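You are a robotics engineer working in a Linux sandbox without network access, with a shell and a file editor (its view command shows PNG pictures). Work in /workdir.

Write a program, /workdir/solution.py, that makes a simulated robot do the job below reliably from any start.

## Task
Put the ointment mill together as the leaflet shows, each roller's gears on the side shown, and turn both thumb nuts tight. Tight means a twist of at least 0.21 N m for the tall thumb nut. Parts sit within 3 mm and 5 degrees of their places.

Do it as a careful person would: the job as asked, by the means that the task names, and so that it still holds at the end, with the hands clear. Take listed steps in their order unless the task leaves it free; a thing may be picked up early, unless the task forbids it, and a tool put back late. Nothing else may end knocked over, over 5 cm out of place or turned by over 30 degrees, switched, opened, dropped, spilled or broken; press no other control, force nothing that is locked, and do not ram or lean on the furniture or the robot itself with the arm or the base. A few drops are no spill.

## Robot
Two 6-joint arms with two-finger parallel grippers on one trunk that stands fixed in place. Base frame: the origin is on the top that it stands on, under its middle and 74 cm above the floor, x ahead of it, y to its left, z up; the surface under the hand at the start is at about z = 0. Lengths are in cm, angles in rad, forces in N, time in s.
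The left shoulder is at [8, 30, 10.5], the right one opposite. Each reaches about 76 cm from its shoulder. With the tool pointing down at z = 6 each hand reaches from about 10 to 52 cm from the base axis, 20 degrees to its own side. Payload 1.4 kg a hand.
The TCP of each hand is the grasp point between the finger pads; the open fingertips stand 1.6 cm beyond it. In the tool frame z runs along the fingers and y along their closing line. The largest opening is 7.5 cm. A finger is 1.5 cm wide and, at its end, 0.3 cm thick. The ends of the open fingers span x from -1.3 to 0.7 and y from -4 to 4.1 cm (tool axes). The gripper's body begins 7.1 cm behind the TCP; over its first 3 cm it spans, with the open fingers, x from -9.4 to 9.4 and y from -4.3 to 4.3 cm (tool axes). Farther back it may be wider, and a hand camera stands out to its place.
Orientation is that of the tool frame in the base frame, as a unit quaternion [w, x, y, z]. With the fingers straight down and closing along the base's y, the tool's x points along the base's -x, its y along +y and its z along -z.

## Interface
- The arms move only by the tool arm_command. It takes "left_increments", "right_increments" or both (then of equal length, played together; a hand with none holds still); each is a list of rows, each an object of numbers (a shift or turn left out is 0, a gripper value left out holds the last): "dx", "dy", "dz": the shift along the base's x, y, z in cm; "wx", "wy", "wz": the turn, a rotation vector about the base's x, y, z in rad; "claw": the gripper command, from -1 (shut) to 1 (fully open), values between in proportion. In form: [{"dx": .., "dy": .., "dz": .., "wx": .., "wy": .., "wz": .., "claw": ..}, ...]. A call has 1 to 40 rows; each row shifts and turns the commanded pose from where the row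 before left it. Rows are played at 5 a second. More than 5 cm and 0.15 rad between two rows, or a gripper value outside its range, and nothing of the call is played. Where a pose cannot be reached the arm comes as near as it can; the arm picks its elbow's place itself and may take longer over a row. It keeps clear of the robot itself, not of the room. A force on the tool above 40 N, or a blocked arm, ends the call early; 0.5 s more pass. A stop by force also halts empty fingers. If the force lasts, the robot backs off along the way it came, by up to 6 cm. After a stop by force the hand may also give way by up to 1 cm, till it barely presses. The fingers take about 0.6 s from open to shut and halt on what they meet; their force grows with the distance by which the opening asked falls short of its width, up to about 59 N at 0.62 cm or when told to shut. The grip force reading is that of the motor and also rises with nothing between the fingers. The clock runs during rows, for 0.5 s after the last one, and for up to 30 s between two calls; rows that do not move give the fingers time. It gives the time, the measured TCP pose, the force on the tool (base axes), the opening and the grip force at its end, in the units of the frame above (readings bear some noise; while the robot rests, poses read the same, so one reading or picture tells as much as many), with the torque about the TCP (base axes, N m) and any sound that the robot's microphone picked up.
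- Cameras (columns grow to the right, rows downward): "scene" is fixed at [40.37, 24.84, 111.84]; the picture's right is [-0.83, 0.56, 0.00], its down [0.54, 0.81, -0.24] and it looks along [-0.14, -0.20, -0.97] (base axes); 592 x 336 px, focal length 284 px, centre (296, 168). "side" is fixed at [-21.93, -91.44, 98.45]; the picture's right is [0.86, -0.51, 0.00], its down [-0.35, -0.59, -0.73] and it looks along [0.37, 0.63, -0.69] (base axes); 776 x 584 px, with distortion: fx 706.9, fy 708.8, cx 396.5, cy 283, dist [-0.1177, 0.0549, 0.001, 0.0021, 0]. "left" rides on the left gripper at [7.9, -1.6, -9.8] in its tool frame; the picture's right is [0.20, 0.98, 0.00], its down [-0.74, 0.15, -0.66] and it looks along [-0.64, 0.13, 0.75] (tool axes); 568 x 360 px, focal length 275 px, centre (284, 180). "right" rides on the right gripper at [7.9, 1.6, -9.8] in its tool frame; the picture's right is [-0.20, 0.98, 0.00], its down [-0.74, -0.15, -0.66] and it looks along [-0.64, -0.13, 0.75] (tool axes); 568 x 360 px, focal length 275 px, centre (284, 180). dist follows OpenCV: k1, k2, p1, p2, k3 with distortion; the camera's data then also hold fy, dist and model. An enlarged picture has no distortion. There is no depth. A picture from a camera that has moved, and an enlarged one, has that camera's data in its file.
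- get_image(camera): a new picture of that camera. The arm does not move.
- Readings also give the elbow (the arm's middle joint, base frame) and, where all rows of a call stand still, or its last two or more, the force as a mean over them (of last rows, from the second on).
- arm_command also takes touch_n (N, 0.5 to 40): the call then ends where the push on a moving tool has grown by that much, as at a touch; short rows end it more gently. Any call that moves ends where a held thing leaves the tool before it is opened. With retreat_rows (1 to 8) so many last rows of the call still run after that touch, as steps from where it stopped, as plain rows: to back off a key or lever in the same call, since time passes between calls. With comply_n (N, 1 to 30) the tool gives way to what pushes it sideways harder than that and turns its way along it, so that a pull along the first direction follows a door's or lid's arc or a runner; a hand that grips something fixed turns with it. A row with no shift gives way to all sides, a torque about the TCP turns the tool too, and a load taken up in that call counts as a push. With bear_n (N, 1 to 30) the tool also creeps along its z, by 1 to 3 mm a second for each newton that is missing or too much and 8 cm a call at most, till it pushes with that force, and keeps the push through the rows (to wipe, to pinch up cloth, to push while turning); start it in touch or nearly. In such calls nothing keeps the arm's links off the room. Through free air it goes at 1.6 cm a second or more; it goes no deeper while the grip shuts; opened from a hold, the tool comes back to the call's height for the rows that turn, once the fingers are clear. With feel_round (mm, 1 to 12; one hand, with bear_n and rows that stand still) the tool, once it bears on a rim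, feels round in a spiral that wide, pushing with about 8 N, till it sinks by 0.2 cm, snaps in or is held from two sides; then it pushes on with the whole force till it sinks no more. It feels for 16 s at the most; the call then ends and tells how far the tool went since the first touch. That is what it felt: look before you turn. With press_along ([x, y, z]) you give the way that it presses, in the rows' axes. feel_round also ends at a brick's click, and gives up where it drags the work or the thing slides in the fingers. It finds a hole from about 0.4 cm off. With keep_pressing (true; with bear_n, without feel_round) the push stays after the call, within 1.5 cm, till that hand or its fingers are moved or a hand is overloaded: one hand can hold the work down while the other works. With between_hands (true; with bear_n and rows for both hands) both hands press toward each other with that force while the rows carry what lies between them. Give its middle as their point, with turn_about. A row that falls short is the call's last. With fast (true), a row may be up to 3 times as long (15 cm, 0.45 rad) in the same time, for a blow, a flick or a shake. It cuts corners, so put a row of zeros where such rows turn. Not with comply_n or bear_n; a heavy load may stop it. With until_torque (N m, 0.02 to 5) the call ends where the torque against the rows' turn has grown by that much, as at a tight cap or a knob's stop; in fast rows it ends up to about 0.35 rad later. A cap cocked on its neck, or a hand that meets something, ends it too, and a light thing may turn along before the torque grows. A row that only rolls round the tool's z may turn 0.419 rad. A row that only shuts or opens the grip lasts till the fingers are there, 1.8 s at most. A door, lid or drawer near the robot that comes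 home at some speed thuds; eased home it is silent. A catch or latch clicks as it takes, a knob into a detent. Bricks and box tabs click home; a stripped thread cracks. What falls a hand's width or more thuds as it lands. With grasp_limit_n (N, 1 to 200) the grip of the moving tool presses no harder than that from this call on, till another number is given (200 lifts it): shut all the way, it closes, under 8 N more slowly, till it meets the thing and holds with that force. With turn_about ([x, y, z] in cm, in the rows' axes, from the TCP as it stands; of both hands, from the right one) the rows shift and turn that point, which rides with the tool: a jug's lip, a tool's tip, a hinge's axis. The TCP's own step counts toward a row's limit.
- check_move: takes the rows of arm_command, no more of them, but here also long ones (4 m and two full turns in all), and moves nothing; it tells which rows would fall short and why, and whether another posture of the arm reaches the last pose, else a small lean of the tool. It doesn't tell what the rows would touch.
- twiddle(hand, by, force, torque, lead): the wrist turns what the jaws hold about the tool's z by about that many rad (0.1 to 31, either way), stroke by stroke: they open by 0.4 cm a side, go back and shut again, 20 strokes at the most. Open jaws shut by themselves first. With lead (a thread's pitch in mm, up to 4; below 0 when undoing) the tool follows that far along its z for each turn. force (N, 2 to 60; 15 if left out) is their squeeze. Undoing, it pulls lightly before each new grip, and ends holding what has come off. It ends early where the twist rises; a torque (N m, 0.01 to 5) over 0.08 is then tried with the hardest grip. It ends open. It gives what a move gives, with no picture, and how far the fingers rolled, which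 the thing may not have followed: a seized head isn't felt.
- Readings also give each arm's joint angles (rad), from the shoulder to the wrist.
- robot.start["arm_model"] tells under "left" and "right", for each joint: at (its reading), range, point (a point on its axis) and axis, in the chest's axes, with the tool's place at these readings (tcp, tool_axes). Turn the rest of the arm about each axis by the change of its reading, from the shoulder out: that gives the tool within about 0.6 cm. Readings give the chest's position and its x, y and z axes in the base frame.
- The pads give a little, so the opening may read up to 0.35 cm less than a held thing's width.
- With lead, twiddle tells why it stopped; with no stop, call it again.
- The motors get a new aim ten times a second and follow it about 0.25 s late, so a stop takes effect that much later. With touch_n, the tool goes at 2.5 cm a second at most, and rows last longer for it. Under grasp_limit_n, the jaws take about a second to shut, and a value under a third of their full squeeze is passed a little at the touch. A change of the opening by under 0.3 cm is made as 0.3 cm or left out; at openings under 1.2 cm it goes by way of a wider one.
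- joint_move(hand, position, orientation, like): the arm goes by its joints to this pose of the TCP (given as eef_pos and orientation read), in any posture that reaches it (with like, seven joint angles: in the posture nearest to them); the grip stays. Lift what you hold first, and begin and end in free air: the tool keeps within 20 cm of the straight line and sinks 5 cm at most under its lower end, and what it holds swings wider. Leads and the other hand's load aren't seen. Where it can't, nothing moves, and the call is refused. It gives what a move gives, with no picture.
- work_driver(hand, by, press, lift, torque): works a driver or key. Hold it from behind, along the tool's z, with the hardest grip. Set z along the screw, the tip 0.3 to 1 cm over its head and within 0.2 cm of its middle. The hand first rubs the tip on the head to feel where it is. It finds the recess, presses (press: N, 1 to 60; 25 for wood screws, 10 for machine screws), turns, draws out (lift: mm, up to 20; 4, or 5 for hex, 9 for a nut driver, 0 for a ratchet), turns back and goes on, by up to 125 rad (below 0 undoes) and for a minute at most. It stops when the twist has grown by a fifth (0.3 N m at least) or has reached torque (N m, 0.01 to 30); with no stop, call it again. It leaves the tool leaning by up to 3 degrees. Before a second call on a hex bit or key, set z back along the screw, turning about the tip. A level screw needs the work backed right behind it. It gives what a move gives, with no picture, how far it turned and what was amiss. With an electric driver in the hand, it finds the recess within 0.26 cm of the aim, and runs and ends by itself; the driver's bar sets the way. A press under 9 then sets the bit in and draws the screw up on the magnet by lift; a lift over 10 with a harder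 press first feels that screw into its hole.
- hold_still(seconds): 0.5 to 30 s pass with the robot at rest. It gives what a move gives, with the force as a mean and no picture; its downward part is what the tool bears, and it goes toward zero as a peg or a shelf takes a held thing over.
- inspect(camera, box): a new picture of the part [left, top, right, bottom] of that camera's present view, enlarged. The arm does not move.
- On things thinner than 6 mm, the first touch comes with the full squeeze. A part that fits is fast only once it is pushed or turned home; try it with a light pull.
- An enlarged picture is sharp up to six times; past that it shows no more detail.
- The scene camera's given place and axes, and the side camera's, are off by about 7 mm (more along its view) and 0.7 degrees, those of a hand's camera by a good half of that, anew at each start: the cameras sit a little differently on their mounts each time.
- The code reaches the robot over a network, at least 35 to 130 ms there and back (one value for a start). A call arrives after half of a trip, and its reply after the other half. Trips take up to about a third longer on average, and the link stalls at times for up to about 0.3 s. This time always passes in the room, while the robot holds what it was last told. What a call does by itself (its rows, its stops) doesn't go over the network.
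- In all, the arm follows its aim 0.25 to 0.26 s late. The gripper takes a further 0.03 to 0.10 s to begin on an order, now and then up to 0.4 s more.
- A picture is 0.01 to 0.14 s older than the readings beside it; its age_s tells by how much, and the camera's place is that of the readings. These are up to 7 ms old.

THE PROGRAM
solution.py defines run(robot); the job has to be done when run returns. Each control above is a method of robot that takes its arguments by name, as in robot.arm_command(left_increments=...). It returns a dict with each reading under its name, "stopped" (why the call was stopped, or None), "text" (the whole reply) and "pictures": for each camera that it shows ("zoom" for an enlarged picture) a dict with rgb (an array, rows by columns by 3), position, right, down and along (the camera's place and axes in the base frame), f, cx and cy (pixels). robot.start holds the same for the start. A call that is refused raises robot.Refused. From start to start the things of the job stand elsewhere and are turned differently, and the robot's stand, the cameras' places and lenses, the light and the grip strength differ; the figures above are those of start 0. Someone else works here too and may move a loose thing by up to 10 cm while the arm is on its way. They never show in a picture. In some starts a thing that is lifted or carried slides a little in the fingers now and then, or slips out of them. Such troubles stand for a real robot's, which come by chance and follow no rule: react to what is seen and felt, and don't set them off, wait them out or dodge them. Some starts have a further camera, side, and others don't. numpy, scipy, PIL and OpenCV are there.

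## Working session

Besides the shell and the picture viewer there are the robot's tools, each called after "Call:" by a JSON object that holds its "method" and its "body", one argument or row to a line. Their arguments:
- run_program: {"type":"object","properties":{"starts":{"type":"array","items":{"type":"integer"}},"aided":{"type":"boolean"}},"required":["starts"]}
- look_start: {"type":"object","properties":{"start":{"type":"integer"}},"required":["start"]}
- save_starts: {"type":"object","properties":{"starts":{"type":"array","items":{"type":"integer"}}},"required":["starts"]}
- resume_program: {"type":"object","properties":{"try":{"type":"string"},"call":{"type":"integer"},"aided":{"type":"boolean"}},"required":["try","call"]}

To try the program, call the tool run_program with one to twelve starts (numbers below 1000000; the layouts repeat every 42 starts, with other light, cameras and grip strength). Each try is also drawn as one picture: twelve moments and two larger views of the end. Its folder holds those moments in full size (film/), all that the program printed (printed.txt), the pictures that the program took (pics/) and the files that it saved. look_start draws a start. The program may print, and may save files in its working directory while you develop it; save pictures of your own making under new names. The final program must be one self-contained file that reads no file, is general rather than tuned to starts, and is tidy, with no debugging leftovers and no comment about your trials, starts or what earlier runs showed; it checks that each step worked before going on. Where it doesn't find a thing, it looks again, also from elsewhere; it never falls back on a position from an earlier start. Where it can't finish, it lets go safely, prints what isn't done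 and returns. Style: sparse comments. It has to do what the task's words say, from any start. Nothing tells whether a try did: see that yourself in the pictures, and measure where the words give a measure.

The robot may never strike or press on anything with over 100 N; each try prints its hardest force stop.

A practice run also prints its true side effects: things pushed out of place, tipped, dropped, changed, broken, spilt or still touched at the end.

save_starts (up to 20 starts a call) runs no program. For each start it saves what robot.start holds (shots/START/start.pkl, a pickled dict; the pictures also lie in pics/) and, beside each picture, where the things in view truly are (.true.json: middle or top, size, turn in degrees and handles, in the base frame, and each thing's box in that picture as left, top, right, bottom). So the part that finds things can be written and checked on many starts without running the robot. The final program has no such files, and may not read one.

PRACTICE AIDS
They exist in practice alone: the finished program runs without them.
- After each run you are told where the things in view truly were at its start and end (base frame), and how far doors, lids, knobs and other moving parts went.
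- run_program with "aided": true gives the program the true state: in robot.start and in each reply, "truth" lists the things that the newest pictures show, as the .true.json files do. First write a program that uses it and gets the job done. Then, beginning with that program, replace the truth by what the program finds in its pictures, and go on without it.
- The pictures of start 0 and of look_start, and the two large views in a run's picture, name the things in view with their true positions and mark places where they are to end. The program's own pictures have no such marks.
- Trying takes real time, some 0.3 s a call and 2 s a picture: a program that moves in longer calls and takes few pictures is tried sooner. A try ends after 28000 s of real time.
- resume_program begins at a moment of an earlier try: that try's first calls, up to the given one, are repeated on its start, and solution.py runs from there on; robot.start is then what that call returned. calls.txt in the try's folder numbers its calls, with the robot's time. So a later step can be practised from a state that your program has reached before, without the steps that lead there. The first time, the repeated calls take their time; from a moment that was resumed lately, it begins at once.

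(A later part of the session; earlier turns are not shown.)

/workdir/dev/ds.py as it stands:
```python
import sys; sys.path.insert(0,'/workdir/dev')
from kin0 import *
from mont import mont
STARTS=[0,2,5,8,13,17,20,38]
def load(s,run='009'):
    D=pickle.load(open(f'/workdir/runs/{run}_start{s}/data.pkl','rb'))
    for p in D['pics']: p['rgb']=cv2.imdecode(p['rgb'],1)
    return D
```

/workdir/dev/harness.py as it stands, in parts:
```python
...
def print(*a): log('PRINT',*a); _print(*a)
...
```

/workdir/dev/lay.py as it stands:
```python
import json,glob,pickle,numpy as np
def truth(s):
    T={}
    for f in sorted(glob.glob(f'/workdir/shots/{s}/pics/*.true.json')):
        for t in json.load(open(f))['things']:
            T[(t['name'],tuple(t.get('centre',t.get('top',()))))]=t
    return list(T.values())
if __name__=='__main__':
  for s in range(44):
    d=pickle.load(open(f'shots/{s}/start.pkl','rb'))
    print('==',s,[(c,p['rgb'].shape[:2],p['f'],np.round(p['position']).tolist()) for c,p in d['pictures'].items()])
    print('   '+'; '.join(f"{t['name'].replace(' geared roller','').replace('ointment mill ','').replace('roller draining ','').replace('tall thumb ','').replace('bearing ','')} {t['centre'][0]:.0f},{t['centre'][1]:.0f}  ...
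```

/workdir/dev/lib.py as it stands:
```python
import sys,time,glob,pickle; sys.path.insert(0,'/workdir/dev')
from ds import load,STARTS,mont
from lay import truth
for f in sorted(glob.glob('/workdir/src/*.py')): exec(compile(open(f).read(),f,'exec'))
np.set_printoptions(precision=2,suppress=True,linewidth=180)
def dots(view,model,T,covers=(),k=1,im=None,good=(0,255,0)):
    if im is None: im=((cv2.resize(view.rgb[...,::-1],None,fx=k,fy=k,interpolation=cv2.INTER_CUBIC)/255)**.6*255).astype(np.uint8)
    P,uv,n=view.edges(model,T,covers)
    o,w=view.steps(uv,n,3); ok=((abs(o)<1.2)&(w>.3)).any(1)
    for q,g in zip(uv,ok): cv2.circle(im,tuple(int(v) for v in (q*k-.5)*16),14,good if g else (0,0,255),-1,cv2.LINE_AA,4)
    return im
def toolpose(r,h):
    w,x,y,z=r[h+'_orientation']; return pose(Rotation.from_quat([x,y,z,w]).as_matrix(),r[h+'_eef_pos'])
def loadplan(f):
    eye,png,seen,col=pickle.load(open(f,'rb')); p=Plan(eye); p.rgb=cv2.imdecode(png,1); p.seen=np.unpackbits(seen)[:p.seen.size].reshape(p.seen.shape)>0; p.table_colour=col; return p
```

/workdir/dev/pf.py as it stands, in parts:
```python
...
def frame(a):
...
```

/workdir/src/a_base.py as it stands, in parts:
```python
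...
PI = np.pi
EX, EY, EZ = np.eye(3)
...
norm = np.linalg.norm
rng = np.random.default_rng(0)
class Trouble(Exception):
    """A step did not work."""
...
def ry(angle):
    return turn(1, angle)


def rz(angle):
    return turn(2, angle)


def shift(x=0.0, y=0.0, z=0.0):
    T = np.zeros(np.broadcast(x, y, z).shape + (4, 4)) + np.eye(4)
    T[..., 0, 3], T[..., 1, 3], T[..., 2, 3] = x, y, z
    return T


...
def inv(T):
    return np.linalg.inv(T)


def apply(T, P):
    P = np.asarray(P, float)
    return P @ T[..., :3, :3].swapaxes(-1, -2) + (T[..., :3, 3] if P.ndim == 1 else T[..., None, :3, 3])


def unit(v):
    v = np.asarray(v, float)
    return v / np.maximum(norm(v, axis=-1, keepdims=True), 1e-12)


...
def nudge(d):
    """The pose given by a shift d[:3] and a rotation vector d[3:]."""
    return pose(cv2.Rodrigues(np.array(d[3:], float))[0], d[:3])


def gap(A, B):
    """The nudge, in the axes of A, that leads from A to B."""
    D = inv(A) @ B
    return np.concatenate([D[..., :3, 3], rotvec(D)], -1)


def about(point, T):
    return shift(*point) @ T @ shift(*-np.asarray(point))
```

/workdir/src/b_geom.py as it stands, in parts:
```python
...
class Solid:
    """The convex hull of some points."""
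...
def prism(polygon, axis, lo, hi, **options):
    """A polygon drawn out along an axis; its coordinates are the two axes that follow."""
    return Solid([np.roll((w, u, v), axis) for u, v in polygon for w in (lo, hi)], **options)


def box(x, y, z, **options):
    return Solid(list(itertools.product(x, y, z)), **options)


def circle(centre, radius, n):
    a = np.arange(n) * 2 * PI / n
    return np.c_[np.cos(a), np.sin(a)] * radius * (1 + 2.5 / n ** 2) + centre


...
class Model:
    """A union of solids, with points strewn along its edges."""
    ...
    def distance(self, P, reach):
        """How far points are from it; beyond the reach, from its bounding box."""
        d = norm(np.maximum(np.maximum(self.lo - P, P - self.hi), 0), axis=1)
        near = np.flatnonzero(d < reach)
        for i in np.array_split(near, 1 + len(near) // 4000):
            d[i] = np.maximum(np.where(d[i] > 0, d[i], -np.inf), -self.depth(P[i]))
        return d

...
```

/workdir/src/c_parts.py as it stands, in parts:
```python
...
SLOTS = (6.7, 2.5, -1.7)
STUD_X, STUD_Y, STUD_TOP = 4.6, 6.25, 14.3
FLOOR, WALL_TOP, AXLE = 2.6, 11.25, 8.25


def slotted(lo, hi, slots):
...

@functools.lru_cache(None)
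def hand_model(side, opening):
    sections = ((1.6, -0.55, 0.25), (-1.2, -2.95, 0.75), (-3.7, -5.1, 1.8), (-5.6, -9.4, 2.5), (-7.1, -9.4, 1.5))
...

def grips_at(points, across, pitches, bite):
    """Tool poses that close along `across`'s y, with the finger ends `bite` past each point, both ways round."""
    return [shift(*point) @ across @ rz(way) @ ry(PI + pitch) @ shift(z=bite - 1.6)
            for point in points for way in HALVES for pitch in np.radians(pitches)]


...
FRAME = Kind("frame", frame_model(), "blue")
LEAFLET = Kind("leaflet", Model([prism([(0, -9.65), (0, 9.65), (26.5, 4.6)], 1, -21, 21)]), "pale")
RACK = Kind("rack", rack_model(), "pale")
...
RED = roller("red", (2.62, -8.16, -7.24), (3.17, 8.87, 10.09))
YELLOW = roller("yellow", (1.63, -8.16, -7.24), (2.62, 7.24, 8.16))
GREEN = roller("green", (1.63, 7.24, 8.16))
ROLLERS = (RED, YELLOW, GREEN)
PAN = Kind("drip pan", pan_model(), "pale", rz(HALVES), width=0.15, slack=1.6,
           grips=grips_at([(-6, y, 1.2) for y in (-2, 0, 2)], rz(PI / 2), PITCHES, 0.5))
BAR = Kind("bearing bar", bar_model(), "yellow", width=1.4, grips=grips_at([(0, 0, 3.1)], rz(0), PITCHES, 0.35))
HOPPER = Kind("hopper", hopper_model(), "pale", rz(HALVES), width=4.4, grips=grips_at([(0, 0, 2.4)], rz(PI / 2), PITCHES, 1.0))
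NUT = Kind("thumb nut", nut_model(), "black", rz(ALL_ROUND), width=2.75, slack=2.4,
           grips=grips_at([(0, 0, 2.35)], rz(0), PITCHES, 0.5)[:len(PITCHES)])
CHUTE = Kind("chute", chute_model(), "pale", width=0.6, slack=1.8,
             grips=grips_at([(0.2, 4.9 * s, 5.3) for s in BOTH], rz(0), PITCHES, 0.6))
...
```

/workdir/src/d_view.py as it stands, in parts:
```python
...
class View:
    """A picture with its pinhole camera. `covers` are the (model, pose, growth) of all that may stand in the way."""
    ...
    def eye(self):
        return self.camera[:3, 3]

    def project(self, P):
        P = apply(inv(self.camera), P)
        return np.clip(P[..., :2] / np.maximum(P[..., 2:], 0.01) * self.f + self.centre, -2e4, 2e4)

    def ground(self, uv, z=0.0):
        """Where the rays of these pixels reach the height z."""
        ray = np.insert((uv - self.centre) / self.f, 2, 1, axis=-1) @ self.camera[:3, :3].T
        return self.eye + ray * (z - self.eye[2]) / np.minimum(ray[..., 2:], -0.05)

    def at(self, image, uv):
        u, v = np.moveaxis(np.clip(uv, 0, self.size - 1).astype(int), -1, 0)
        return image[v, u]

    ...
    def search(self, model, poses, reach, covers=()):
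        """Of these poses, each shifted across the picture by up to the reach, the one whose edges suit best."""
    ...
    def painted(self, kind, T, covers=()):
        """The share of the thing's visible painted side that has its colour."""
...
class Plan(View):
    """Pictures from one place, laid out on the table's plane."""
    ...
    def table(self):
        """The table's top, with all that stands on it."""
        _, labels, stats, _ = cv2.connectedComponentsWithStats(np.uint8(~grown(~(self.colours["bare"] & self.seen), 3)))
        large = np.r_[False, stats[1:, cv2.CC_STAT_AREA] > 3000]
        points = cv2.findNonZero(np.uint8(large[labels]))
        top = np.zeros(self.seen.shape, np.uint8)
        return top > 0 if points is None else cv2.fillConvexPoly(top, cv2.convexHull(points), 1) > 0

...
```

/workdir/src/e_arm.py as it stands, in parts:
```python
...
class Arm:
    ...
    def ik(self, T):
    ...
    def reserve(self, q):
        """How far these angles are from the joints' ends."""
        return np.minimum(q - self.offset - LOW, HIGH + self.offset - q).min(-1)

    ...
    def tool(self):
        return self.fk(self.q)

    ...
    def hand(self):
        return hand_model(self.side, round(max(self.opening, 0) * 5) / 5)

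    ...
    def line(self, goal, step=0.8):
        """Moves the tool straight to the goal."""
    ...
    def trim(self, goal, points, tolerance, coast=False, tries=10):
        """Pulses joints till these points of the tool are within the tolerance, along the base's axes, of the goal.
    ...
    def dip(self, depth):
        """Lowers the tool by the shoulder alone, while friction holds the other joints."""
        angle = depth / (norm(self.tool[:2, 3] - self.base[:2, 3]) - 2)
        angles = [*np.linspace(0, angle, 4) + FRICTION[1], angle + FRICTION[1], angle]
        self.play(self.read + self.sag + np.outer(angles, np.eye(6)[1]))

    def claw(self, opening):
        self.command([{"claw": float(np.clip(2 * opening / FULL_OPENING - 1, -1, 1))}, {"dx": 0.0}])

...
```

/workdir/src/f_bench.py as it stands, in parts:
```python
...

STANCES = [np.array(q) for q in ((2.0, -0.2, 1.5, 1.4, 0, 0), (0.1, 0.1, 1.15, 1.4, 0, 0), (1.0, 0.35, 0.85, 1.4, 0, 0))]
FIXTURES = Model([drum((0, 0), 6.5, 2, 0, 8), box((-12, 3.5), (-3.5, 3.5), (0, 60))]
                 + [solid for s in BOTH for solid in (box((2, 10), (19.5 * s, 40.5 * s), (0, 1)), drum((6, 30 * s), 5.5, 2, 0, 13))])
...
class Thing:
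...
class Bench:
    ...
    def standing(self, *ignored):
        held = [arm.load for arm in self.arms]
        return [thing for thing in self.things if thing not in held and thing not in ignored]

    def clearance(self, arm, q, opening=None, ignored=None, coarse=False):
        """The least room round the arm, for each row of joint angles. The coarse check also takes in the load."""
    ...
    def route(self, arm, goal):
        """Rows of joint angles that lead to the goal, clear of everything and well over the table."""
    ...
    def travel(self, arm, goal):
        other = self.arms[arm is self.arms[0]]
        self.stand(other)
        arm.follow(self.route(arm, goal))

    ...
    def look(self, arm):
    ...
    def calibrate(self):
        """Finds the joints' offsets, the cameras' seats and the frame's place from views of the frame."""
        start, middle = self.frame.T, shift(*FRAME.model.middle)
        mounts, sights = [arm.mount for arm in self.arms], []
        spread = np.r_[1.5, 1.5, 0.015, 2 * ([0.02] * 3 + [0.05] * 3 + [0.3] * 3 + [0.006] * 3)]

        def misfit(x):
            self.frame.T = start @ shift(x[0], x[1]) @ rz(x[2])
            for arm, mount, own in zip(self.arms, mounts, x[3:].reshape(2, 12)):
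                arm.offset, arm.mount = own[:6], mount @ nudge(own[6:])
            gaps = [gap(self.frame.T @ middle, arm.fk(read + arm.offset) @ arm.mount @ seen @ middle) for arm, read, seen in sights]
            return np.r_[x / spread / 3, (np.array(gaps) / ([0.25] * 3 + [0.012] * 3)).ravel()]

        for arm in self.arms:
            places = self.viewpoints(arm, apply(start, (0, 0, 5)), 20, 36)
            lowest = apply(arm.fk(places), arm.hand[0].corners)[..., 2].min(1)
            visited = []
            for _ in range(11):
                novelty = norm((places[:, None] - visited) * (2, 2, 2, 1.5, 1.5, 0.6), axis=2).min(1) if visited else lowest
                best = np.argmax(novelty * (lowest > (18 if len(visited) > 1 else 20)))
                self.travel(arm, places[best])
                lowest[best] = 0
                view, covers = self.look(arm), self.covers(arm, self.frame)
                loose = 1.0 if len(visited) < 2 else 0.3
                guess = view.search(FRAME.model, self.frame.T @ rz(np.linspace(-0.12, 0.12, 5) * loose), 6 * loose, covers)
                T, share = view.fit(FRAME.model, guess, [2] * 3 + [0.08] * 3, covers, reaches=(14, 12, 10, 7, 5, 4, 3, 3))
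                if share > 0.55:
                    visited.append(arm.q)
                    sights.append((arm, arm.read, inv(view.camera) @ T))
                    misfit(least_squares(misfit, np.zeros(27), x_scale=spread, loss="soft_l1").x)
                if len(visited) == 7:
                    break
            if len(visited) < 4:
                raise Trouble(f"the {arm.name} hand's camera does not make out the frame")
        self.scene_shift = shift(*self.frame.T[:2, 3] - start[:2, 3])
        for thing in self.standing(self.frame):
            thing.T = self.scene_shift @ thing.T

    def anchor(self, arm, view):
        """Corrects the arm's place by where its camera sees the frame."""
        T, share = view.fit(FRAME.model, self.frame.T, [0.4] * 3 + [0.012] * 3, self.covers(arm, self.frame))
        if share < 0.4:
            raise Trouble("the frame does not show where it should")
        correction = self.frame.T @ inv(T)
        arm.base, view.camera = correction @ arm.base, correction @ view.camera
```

```bash
cd /workdir && cat > dev/ed.py <<'E'
def sub(f,a,b,n=1):
    p='/workdir/'+('' if '/' in f else 'src/')+f; s=open(p).read()
    assert s.count(a)>=1,('missing',f,a[:70]); assert n==0 or s.count(a)==n,('many',s.count(a),f,a[:70])
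    open(p,'w').write(s.replace(a,b))
def span(f,a,z,b):
    p='/workdir/'+('' if '/' in f else 'src/')+f; s=open(p).read(); assert s.count(a)==1,(s.count(a),f,a); i=s.index(a); j=s.index(z,i+1) if z else len(s)
    open(p,'w').write(s[:i]+b+s[j:])
E
python3 - <<'E'
exec(open('dev/ed.py').read())
span('c_parts.py','@functools.lru_cache(None)\ndef hand_model','def grips_at','''def fingers(opening, pieces=4):
    sections = ((1.46, -0.53, 0, 0.27), (-1.19, -2.86, 0.02, 0.75), (-3.7, -5.1, 0.3, 1.78), (-5.6, -9.4, 0.3, 2.5),
                (-7.1, -9.4, 0, 1.5))
    return [Solid([(x, s * (opening / 2 + y), z) for z, back, *faces in sections[i:i + 2] for x in (back, 0.58) for y in faces])
            for s in BOTH for i in range(pieces)]


@functools.lru_cache(None)
def hand_model(side, opening):
    """The whole hand, and the part of it that its own camera sees."""
    seen = fingers(opening) + [box((-9.6, 0.7), (-4.3, 4.3), (-9.6, -7.1))]
    rod = [(x, y + a, z + b) for x, y, z in ((-1.5, 0, -12.3), (8, -1.7 * side, -11)) for a, b in circle((0, 0), 0.5, 4)]
    return Model(seen + [prism(circle((-4.4, 0), 3, 8), 2, -17, -9.6), Solid(rod),
                         box((7.4, 9.7), (-0.5 * side, -2.9 * side), (-11.7, -9.3))]), Model(seen)


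''')
sub('c_parts.py','shift(z=bite - 1.6)','shift(z=bite - TIP)')
sub('c_parts.py','FLOOR, WALL_TOP, AXLE = 2.6, 11.25, 8.25\n','FLOOR, WALL_TOP, AXLE = 2.6, 11.25, 8.25\nTIP = 1.5\n')
sub('f_bench.py','(0.1, 0.1, 1.15, 1.4, 0, 0), (1.0, 0.35, 0.85, 1.4, 0, 0)','(0.1, -0.65, 1.8, 1.4, 0, 0), (0.6, 0.55, 0.7, 1.4, 0, 0)')
span('f_bench.py','        mounts, sights =','        spread =','''        mounts, sights, tips = [arm.mount for arm in self.arms], [], []
''')
sub('f_bench.py','''            return np.r_[x / spread / 3, (np.array(gaps) / ([0.25] * 3 + [0.012] * 3)).ravel()]''','''            gaps += [gap(np.eye(4), arm.mount @ seen) * ([3] * 3 + [0.2] * 3) for arm, seen in tips]
            return np.r_[x / spread / 3, (np.array(gaps) / ([0.25] * 3 + [0.012] * 3)).ravel()]

        def solve():
            misfit(least_squares(misfit, np.zeros(27), x_scale=spread, loss="soft_l1").x)''')
sub('f_bench.py','''                    misfit(least_squares(misfit, np.zeros(27), x_scale=spread, loss="soft_l1").x)
                if len(visited) == 7:''','''                    solve()
                brightest = np.maximum(brightest, view.rgb)
                if len(visited) == 6:''')
sub('f_bench.py','            visited = []\n','            visited, brightest = [], 0\n')
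sub('f_bench.py','''does not make out the frame")
''','''does not make out the frame")
            view, ends = View(brightest, arm.mount, view.f, view.centre), Model(fingers(arm.opening, 2), step=0.08)
            T, share = view.fit(ends, np.eye(4), [0.5] * 3 + [0.004] * 3, start=view.search(ends, [np.eye(4)], 0.8))
            if share > 0.3:
                tips.append((arm, inv(arm.mount) @ T))
                solve()
''')
sub('f_bench.py','''    def anchor(self''','''    def locate(self, arm, thing, reach=3.0):
        """Measures where a thing stands, near where it was last seen."""
        view, covers, middle = self.look(arm), self.covers(arm, thing), apply(thing.T, thing.model.middle)
        guess = view.search(thing.model, about(middle, rz(np.linspace(-0.06, 0.06, 5) * reach)) @ thing.T, reach, covers)
        there = apply(guess, thing.model.middle)
        guess = shift(*view.ground(view.project(there), middle[2]) - there) @ guess
        fits = [view.fit(thing.model, thing.T, (reach, reach, 0.4, 0.012, 0.012, 0.2), covers, start) for start in (guess, thing.T)]
        T, share = max(fits, key=lambda found: found[1])
        if share < 0.45 or view.painted(thing.kind, T, covers) < 0.5:
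            raise Trouble(f"the {thing.kind.name} is not where it was seen")
        thing.T = T

    def inspect_load(self, arm, view):
        """Measures how the load sits in the fingers."""
        model, covers, prior = arm.load.model, self.covers(arm, arm.load), arm.tool @ arm.hold
        pads = arm.tool @ shift(z=1)
        starts = (prior, view.search(model, pads @ ry(np.linspace(-0.3, 0.3, 7)) @ inv(pads) @ prior, 1.2, covers))
        T, share = max((view.fit(model, prior, (0.6, 0.15, 0.6, 0.04, 0.2, 0.04), covers, start, pads) for start in starts),
                       key=lambda found: found[1])
        if share < 0.4:
            raise Trouble(f"the {arm.load.kind.name} does not show in the fingers")
        arm.hold = inv(arm.tool) @ T

    def anchor(self''')
E
cat > src/g_job.py <<'E'
# ---------------------------------------------------------------- the job

class Seat:
    """A part's place on the frame. It is brought to `approach` and lined up over each gate, the heights at which
    it meets the frame, till its key points are within the tolerance."""

    def __init__(self, kind, T, approach, gates, keys, tolerance):
        self.kind, self.T, self.approach, self.gates = kind, T, np.array(approach), gates
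        self.keys, self.tolerance = np.array(keys), tolerance


SEATS = [Seat(PAN, shift(2.33, 0, FLOOR), (0, 0, 12.8), (8.65, 1.2), [(-6, 0, 0), (6, 0, 0)], 0.11),
         *(Seat(kind, shift(x, 0, AXLE) @ rz(-PI / 2), (0, 0, 8.5), (3.6,), [(-6.2, 0, 0), (6.2, 0, 0)], 0.11)
           for kind, x in zip(ROLLERS, SLOTS)),
         *(Seat(BAR, shift(SLOTS[1], STUD_Y * s, WALL_TOP - 2.41), (0, 0, 6), (3.05,), [(2.1, 0, 2.41), (-2, 0, 2.41)], 0.06)
           for s in BOTH),
         Seat(HOPPER, shift(STUD_X, 0, 10.49), (0, 0, 4.5), (1.86,), [(0, STUD_Y * s, 1.95) for s in BOTH], 0.07),
         *(Seat(NUT, shift(STUD_X, STUD_Y * s, 12.89), (0, 0, 3.5), (1.41,), [(0, 0, 0)], 0.05) for s in BOTH),
         Seat(CHUTE, shift(-7, 0, FLOOR), (-2, 0, 4), (1.7,), [(-0.4, 6.4 * s, 0) for s in BOTH], 0.08)]
LIFT = np.array([0, 0, 4.5])


def withdrawn(tool, distance=5.0):
    """The tool drawn back and up, in the plane of the fingers."""
    way = unit((tool[..., 2, :3] - EZ) * (1, 0, 1))
    return tool @ shift(*np.moveaxis(way * distance, -1, 0))


class Job(Bench):

    # ------------------------------------------------------------ choosing hands and grips

    def strain(self, arm, tools, approach, reserve):
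        """How awkward these tool poses are, with the way to and from them; endless where out of reach."""
        q = arm.ik(np.array([tools, shift(*approach) @ tools, withdrawn(tools)]))
        left = arm.reserve(q).min(0)
        return np.where(left > reserve, 0.1 / (0.05 + abs(left)) + 0.3 * q[0, ..., 4] ** 2 + 2 * (1 + tools[..., 2, 2]), np.inf)

    def grips(self, arm, thing, T, approach, reserve):
        """For each grip of the thing at T: its least cost over the thing's symmetries, and the pose that has it."""
        kind = thing.kind
        tools = T @ kind.turns[:, None] @ kind.grips
        costs = self.strain(arm, tools, approach, reserve)
        for i in np.flatnonzero(np.isfinite(costs).any(0)):
            fit = np.isfinite(costs[:, i])
            poses = np.array([tools[fit, i], withdrawn(tools[fit, i], 2), withdrawn(tools[fit, i]), shift(*approach / 3) @ tools[fit, i]])
            room = self.clearance(arm, arm.ik(poses).reshape(-1, 6), kind.width + kind.slack, thing).reshape(4, -1).min(0)
            costs[fit, i] += np.where(room > 0, 0.3 / (0.3 + abs(room)), np.inf)
        return costs.min(0), T @ kind.turns[costs.argmin(0)]

    def spots(self, thing):
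        """Poses on bare table at which the thing could be set down."""
        P = np.c_[rng.uniform((11, -55), (55, 55), (2500, 2)), np.zeros(2500)]
        size = norm((thing.model.hi - thing.model.lo)[:2]) / 2
        edge = cv2.distanceTransform(np.uint8(self.plan.table & self.plan.seen), cv2.DIST_L2, 3) * Plan.CELL
        P = P[self.plan.at(edge, self.plan.project(P)) > size]
        for model, T in [(t.model, t.T) for t in self.standing(thing)] + [(FIXTURES, np.eye(4))]:
            P = P[model.distance(apply(inv(T), P + 0.5 * EZ), 20) > size + 2.5]
        return shift(*P[:500].T) @ rz(rng.uniform(-PI, PI, len(P[:500])))

    def next_move(self, thing, seat):
        """The arm, its grip and the place to bring the thing to: its seat, or a spot to take it up from anew."""
        kind = thing.kind
        take, sources = zip(*(self.grips(arm, thing, thing.T, LIFT, 0.04) for arm in self.arms))
        give, goals = zip(*(self.grips(arm, thing, self.frame.T @ seat.T, seat.approach, 0.06) for arm in self.arms))
        take, give = np.array(take), np.array(give)
        a, g = np.unravel_index((take + give).argmin(), take.shape)
        cost, goal, final = (take + give)[a, g], goals[a][g], True
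        spots = self.spots(thing) if cost > 5 else []
        if len(spots):
            there = np.stack([self.strain(arm, spots[:, None] @ kind.grips, LIFT, 0.14) for arm in self.arms], 1)
            there[..., apply(kind.grips, self.arms[0].hand[0].corners)[..., 2].min(1) < 0.2] = np.inf
            far = 1 + 0.01 * (norm(spots[:, :2, 3] - thing.T[:2, 3], axis=1) + norm(spots[:, :2, 3] - self.frame.T[:2, 3], axis=1))
            onward = give
            for _ in range(3):
                via = there + (far + (there + onward).min((1, 2)))[:, None, None]
                onward = np.minimum(give, via.min(0))
            if (via + take).min() < cost:
                s, a, g = np.unravel_index((via + take).argmin(), via.shape)
                cost, goal, final = (via + take).min(), spots[s], False
        if not np.isfinite(cost):
            raise Trouble(f"no hand can bring the {kind.name} from where it lies")
        thing.T = sources[a][g]
        return self.arms[a], kind.grips[g], goal, final

    # ------------------------------------------------------------ taking and setting down

    def pick(self, arm, thing, grip):
        kind = thing.kind
        self.travel(arm, arm.ik(withdrawn(thing.T @ grip)))
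        arm.claw(kind.width + kind.slack)
        self.locate(arm, thing)
        arm.line(withdrawn(thing.T @ grip, 3))
        self.locate(arm, thing, 1)
        arm.line(withdrawn(thing.T @ grip, 0.15))
        self.locate(arm, thing, 0.6)
        arm.trim(thing.T @ grip, [(0, 0, TIP)], (0.18, 0.18, 0.13))
        arm.claw(0)
        if abs(arm.opening - kind.width + 0.15) > 0.45:
            arm.claw(kind.width + kind.slack)
            arm.line(withdrawn(arm.tool))
            raise Trouble(f"the fingers missed the {kind.name}")
        arm.load, arm.hold = thing, inv(grip @ nudge(gap(thing.T @ grip, arm.tool) * (1, 0, 1, 0, 1, 0)))
        arm.line(shift(*LIFT) @ arm.tool)
        self.inspect_load(arm, self.look(arm))

    def let_go(self, arm):
        thing = arm.load
        thing.T, arm.load = arm.tool @ arm.hold, None
        arm.claw(thing.kind.width + thing.kind.slack)
        arm.line(withdrawn(arm.tool))

    def put_down(self, arm, T):
        thing = arm.load
        self.travel(arm, arm.ik(shift(*LIFT) @ T @ inv(arm.hold)))
        self.inspect_load(arm, self.look(arm))
        arm.line(shift(z=-0.3) @ T @ inv(arm.hold), 0.6)
        self.let_go(arm)
        thing.T = T
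        self.locate(arm, thing, 1.5)

    def sight(self, arm):
        view = self.look(arm)
        self.anchor(arm, view)
        self.inspect_load(arm, view)

    def line_up(self, arm, seat, T):
        """Brings the load just over the pose T, so that the shoulder alone lowers it there."""
        for _ in range(7):
            self.sight(arm)
            goal, keys = T @ inv(arm.hold), apply(arm.hold, seat.keys)
            hover = shift(z=0.6) @ goal
            if norm(apply(arm.tool, keys) - apply(hover, keys), axis=1).max() > 0.6:
                arm.line(shift(z=0.15) @ hover)
            elif not arm.trim(hover, keys, (0.35, 0.35, 0.3)) + arm.trim(goal, keys, (seat.tolerance,) * 2 + (0.15,), coast=True):
                return

    def fit_in(self, arm, seat, T):
        thing = arm.load
        self.travel(arm, arm.ik(shift(*seat.approach) @ T @ inv(arm.hold)))
        for gate in seat.gates:
            self.line_up(arm, seat, shift(z=gate) @ T)
            arm.dip((apply(arm.tool @ arm.hold, seat.keys) - apply(T, seat.keys))[:, 2].max() - gate + 0.7)
        self.sight(arm)
        if seat.kind is NUT:
            return
        arm.line(shift(z=-0.2) @ T @ inv(arm.hold), 0.5)
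        self.sight(arm)
        self.let_go(arm)
        self.check(arm, thing)
        thing.fitted = True

    def check(self, arm, thing):
        view = self.look(arm)
        self.anchor(arm, view)
        thing.T, share = view.fit(thing.model, thing.T, [0.4] * 3 + [0.05] * 3, self.covers(arm, thing))

    def bring(self, seat):
        while True:
            thing = next(t for t in self.things if t.kind is seat.kind and not t.fitted)
            arm, grip, T, final = self.next_move(thing, seat)
            self.pick(arm, thing, grip)
            if final:
                return self.fit_in(arm, seat, T)
            self.put_down(arm, T)


E
cat > dev/t5.py <<'E'
exec(open('/workdir/dev/lib.py').read())
from types import SimpleNamespace as NS
KEY={'frame':FRAME,'leaflet':LEAFLET,'rack':RACK,'red':RED,'yellow':YELLOW,'green':GREEN,'pan':PAN,'chute':CHUTE,'hopper':HOPPER,'bar':BAR,'nut':NUT}
def bench(s):
    j=Job(NS(start=pickle.load(open(f'/workdir/shots/{s}/start.pkl','rb'))))
    for t in truth(s):
        w=t['name'].split(); k=KEY.get(w[0] if w[-1]=='roller' else w[-1])
        if k: j.things.append(Thing(k,shift(*t['centre'][:2],3.9 if k in ROLLERS else 0)@rz(np.radians(t['yaw']+(0 if k in(RACK,*ROLLERS) else 90)))@shift(-k.model.middle[0])))
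    j.frame=next(t for t in j.things if t.kind is FRAME); j.plan=Plan(np.array([30,0,120.])); j.plan.seen[:]=True; j.plan.table=j.plan.seen.copy(); j.plan.table[0]=False
    for a in j.arms: a.read=STANCES[0]*(a.side,1,1,1,1,1)
    return j
def go(j,a,T):
    o=j.arms[a is j.arms[0]]; o.read=STANCES[0]*(o.side,1,1,1,1,1); q=a.ik(T)
    try: n=len(j.route(a,q))
    except Trouble: n='X'
    a.read=q; return n
if __name__=='__main__':
  for s in map(int,sys.argv[1:]):
    j=bench(s); out=[]; t0=time.time()
    for seat in SEATS:
        th=next(t for t in j.things if t.kind is seat.kind and not t.fitted); o=seat.kind.name.split()[0 if seat.kind in ROLLERS else -1][:3]+':'
        for i in range(4):
            try: a,g,T,fin=j.next_move(th,seat)
            except Trouble as e: o+='FAIL'; th.T=j.frame.T@seat.T; break
            n1=go(j,a,withdrawn(th.T@g)); a.opening=th.kind.width; a.load,a.hold=th,inv(g); a.read=a.ik(shift(*LIFT)@th.T@g)
            n2=go(j,a,shift(*(seat.approach if fin else LIFT))@T@g); a.load=None; th.T=T; a.opening+=th.kind.slack; a.read=a.ik(withdrawn(T@g))
            o+=f"{a.name[0]}{np.degrees(np.arccos(-(T@g)[2,2])):.0f}"+('' if 'X' not in(n1,n2) else f'({n1},{n2})')
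            if fin: break
        th.fitted=True; out.append(o)
    print(s,j.frame.T[:2,3].round(),f'{time.time()-t0:.0f}s',' '.join(out),flush=True)
E
python3 dev/t5.py 0 1 6 8 11 13 15 33
```

```text
0 [30.  5.] 11s pan:r30 red:FAIL yel:FAIL gre:r45 bar:r50 bar:r30 hop:r0r30 nut:l50 nut:l30 chu:l40
1 [30. 15.] 14s pan:l30 red:l25 yel:l48 gre:l46 bar:l10l20 bar:r40 hop:r40 nut:l40 nut:r40 chu:r20r10r10r10
6 [30. -5.] 11s pan:l30 red:l25 yel:l48 gre:l46 bar:r50r30 bar:r20 hop:r20 nut:r40 nut:r30 chu:r20r10
8 [30. 10.] 7s pan:r0r30 red:FAIL yel:FAIL gre:FAIL bar:FAIL bar:r30 hop:r40 nut:l40 nut:l30 chu:l40
11 [ 30. -15.] 9s pan:r0r0r0r0 red:l41 yel:l48 gre:l46 bar:FAIL bar:FAIL hop:r20 nut:r50 nut:r20 chu:r30
13 [25. 10.] 10s pan:r30 red:FAIL yel:FAIL gre:FAIL bar:FAIL bar:r20 hop:r30 nut:l10l50 nut:l20 chu:l0
15 [ 30. -15.] 10s pan:r0r0r30 red:r18 yel:r48 gre:r45 bar:r0r20 bar:FAIL hop:r20 nut:l50 nut:l50 chu:r10r30
33 [25. 15.] 12s pan:l30 red:l25 yel:l48 gre:l45 bar:l10(X,23) bar:r30r20r10r10 hop:r40 nut:l40 nut:l20 chu:l40
```

```bash
cd /workdir && ls && wc -l src/*.py dev/*.py && cat src/a_base.py src/b_geom.py
```

```text
__pycache__
dev
mk.sh
pics
runs
shots
solution.py
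src
start0
    91 src/a_base.py
   112 src/b_geom.py
   134 src/c_parts.py
   213 src/d_view.py
   167 src/e_arm.py
   268 src/f_bench.py
   167 src/g_job.py
     8 dev/ds.py
    34 dev/e1.py
    30 dev/e2.py
    38 dev/e3.py
    57 dev/e4.py
    62 dev/e5.py
    34 dev/e6.py
    22 dev/e7.py
    30 dev/e8.py
     7 dev/ed.py
    74 dev/eng.py
    10 dev/g1.py
     8 dev/g2.py
   102 dev/harness.py
    17 dev/he.py
     6 dev/he2.py
    17 dev/he3.py
    25 dev/he4.py
    19 dev/k0.py
    67 dev/kin0.py
    12 dev/lay.py
    15 dev/lib.py
    10 dev/m1.py
     8 dev/m2.py
    15 dev/mont.py
   105 dev/old_geom.py
    62 dev/pf.py
    32 dev/pf2.py
    16 dev/pf3.py
    15 dev/t1.py
    25 dev/t2.py
    24 dev/t3.py
    48 dev/t4.py
    30 dev/t5.py
     7 dev/v1.py
     8 dev/v2.py
     9 dev/v3.py
     6 dev/x1.py
  2266 total
"""Assembles the ointment mill: pan, three rollers, two bars, hopper, two thumb nuts, chute."""
import functools
import itertools

import cv2
import numpy as np
from scipy.optimize import least_squares
from scipy.spatial import ConvexHull
from scipy.spatial.transform import Rotation

cv2.setNumThreads(1)
PI = np.pi
EX, EY, EZ = np.eye(3)
BOTH = (1, -1)
norm = np.linalg.norm
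rng = np.random.default_rng(0)


class Trouble(Exception):
    """A step did not work."""


# ---------------------------------------------------------------- poses (4 x 4, or stacks of them)

def turn(axis, angle):
    i, j = (axis + 1) % 3, (axis + 2) % 3
    T = np.zeros(np.shape(angle) + (4, 4))
    T[..., axis, axis] = T[..., 3, 3] = 1
    T[..., i, i] = T[..., j, j] = np.cos(angle)
    T[..., j, i] = np.sin(angle)
    T[..., i, j] = -T[..., j, i]
    return T


def rx(angle):
    return turn(0, angle)


def ry(angle):
    return turn(1, angle)


def rz(angle):
    return turn(2, angle)


def shift(x=0.0, y=0.0, z=0.0):
    T = np.zeros(np.broadcast(x, y, z).shape + (4, 4)) + np.eye(4)
    T[..., 0, 3], T[..., 1, 3], T[..., 2, 3] = x, y, z
    return T


def pose(R, p=(0, 0, 0)):
    T = shift(*p)
    T[:3, :3] = R
    return T


def inv(T):
    return np.linalg.inv(T)


def apply(T, P):
    P = np.asarray(P, float)
    return P @ T[..., :3, :3].swapaxes(-1, -2) + (T[..., :3, 3] if P.ndim == 1 else T[..., None, :3, 3])


def unit(v):
    v = np.asarray(v, float)
    return v / np.maximum(norm(v, axis=-1, keepdims=True), 1e-12)


def rotvec(T):
    return Rotation.from_matrix(T[..., :3, :3]).as_rotvec()


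def nudge(d):
    """The pose given by a shift d[:3] and a rotation vector d[3:]."""
    return pose(cv2.Rodrigues(np.array(d[3:], float))[0], d[:3])


def gap(A, B):
    """The nudge, in the axes of A, that leads from A to B."""
    D = inv(A) @ B
    return np.concatenate([D[..., :3, 3], rotvec(D)], -1)


def about(point, T):
    return shift(*point) @ T @ shift(*-np.asarray(point))


# ---------------------------------------------------------------- solid models

class Solid:
    """The convex hull of some points."""

    def __init__(self, corners, bevel=0.03, drawn=True):
        self.corners = np.array(corners, float)
        hull = ConvexHull(self.corners)
        self.planes = np.unique(hull.equations.round(6), axis=0)
        self.edges = []
        for i, others in enumerate(hull.neighbors if drawn else []):
            for j in others[others > i]:
                n1, n2 = hull.equations[[i, j], :3]
                if n1 @ n2 < 0.9999:
                    self.edges.append((*self.corners[np.intersect1d(*hull.simplices[[i, j]])], n1, n2, bevel))


def prism(polygon, axis, lo, hi, **options):
    """A polygon drawn out along an axis; its coordinates are the two axes that follow."""
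    return Solid([np.roll((w, u, v), axis) for u, v in polygon for w in (lo, hi)], **options)


def box(x, y, z, **options):
    return Solid(list(itertools.product(x, y, z)), **options)


def circle(centre, radius, n):
    a = np.arange(n) * 2 * PI / n
    return np.c_[np.cos(a), np.sin(a)] * radius * (1 + 2.5 / n ** 2) + centre


def drum(centre, radius, axis, lo, hi, **options):
    return prism(circle(centre, radius, 12 if radius < 0.8 else 28), axis, lo, hi, **options)


def rim(centre, radius, z):
    """The edges round the mouth of an upright hole."""
    ring = np.c_[circle(centre, radius, 14), np.full(14, z)]
    return [(a, b, EZ, EZ, 0.0) for a, b in zip(ring, np.roll(ring, -1, 0))]


class Model:
    """A union of solids, with points strewn along its edges."""

    def __init__(self, solids, extra=(), step=0.3):
        self.solids = solids
        planes = np.vstack([s.planes for s in solids]).astype(np.float32)
        self.normals, self.offsets = planes[:, :3].T.copy(), planes[:, 3]
        self.first = np.cumsum([0] + [len(s.planes) for s in solids[:-1]])
        self.corners = np.vstack([s.corners for s in solids])
        self.lo, self.hi = self.corners.min(0), self.corners.max(0)
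        self.middle, self.radius = (self.lo + self.hi) / 2, norm(self.hi - self.lo) / 2
        rows = []
        for a, b, n1, n2, bevel in [edge for s in solids for edge in s.edges] + list(extra):
            length = norm(b - a)
            n = max(1, round(length / step / max(1.0, (length / 3) ** 0.5)))
            rows += [np.r_[a + (b - a) * (i + 0.5) / n, (b - a) / length, n1, n2, bevel] for i in range(n)]
        rows = np.array(rows)
        p, n1, n2 = rows[:, :3], rows[:, 6:9], rows[:, 9:12]
        dot = (n1 * n2).sum(1, keepdims=True)
        (under1, over1), (under2, over2) = ([self.depth(p + 0.04 * unit(a - dot * b) + lift * b) > 0
                                             for lift in (-0.004, 0.004)] for a, b in ((n1, n2), (n2, n1)))
        drawn_on = dot[:, 0] > 0.9999
        keep = drawn_on | ~((under1 & ~over1) | (under2 & ~over2) | (under1 & under2))
        self.p, self.t, self.n1, self.n2, self.bevel = np.split(rows[keep], (3, 6, 9, 12), axis=1)
        self.crease = (drawn_on | (dot[:, 0] < 0.8))[keep]

    def depth(self, P):
        """How far points lie inside; outside it is below 0 by at most the distance."""
        return -np.maximum.reduceat(np.float32(P) @ self.normals + self.offsets, self.first, axis=1).min(1)

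    def distance(self, P, reach):
        """How far points are from it; beyond the reach, from its bounding box."""
        d = norm(np.maximum(np.maximum(self.lo - P, P - self.hi), 0), axis=1)
        near = np.flatnonzero(d < reach)
        for i in np.array_split(near, 1 + len(near) // 4000):
            d[i] = np.maximum(np.where(d[i] > 0, d[i], -np.inf), -self.depth(P[i]))
        return d

    def skin(self):
        grid = np.stack(np.meshgrid(*(np.arange(a + 0.1, b, 1.5) for a, b in zip(self.lo, self.hi))), -1).reshape(-1, 3)
        P = np.vstack([self.corners, self.p, grid[abs(self.depth(grid) - 0.5) < 0.5]])
        return P[np.unique((P / 0.7).round(), axis=0, return_index=True)[1]]

    def hides(self, eye, P, grow=0.0):
        """Which of the points it covers, seen from the eye."""
        length = norm(eye - P, axis=1, keepdims=True)
        ray = (eye - P) / length
        hidden = np.zeros(len(P), bool)
        near = np.flatnonzero(norm(np.cross(ray, self.middle - P), axis=1) < self.radius + grow)
        rate = np.float32(ray[near]) @ self.normals
        rate[rate == 0] = 1e-9
        t = (np.float32(grow - 0.004) - self.offsets - np.float32(P[near]) @ self.normals) / rate
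        enter = np.maximum.reduceat(np.where(rate < 0, t, -np.inf), self.first, axis=1)
        leave = np.minimum.reduceat(np.where(rate > 0, t, np.inf), self.first, axis=1)
        hidden[near] = (np.maximum(enter, 0.12) < np.minimum(leave, length[near])).any(1)
        return hidden

    def outline(self, eye, every=1):
        """Points and directions of the edges that show from the eye."""
        view = eye - self.p
        f1, f2 = (view * self.n1).sum(1) > 0, (view * self.n2).sum(1) > 0
        i = np.flatnonzero((f1 != f2) | (f1 & self.crease))[::every]
        i = i[~self.hides(eye, self.p[i])]
        n1, n2, t = self.n1[i], self.n2[i], self.t[i]
        across = unit(np.cross(t, view[i]))
        sign = np.where((across * (n1 + n2)).sum(1, keepdims=True) < 0, -1, 1)
        out = np.where((f1 != f2)[i, None], across * sign, unit(n1 + n2))
        return self.p[i] + self.bevel[i] * (out - (n1 + n2) / (1 + (n1 * n2).sum(1, keepdims=True))), t * sign
```

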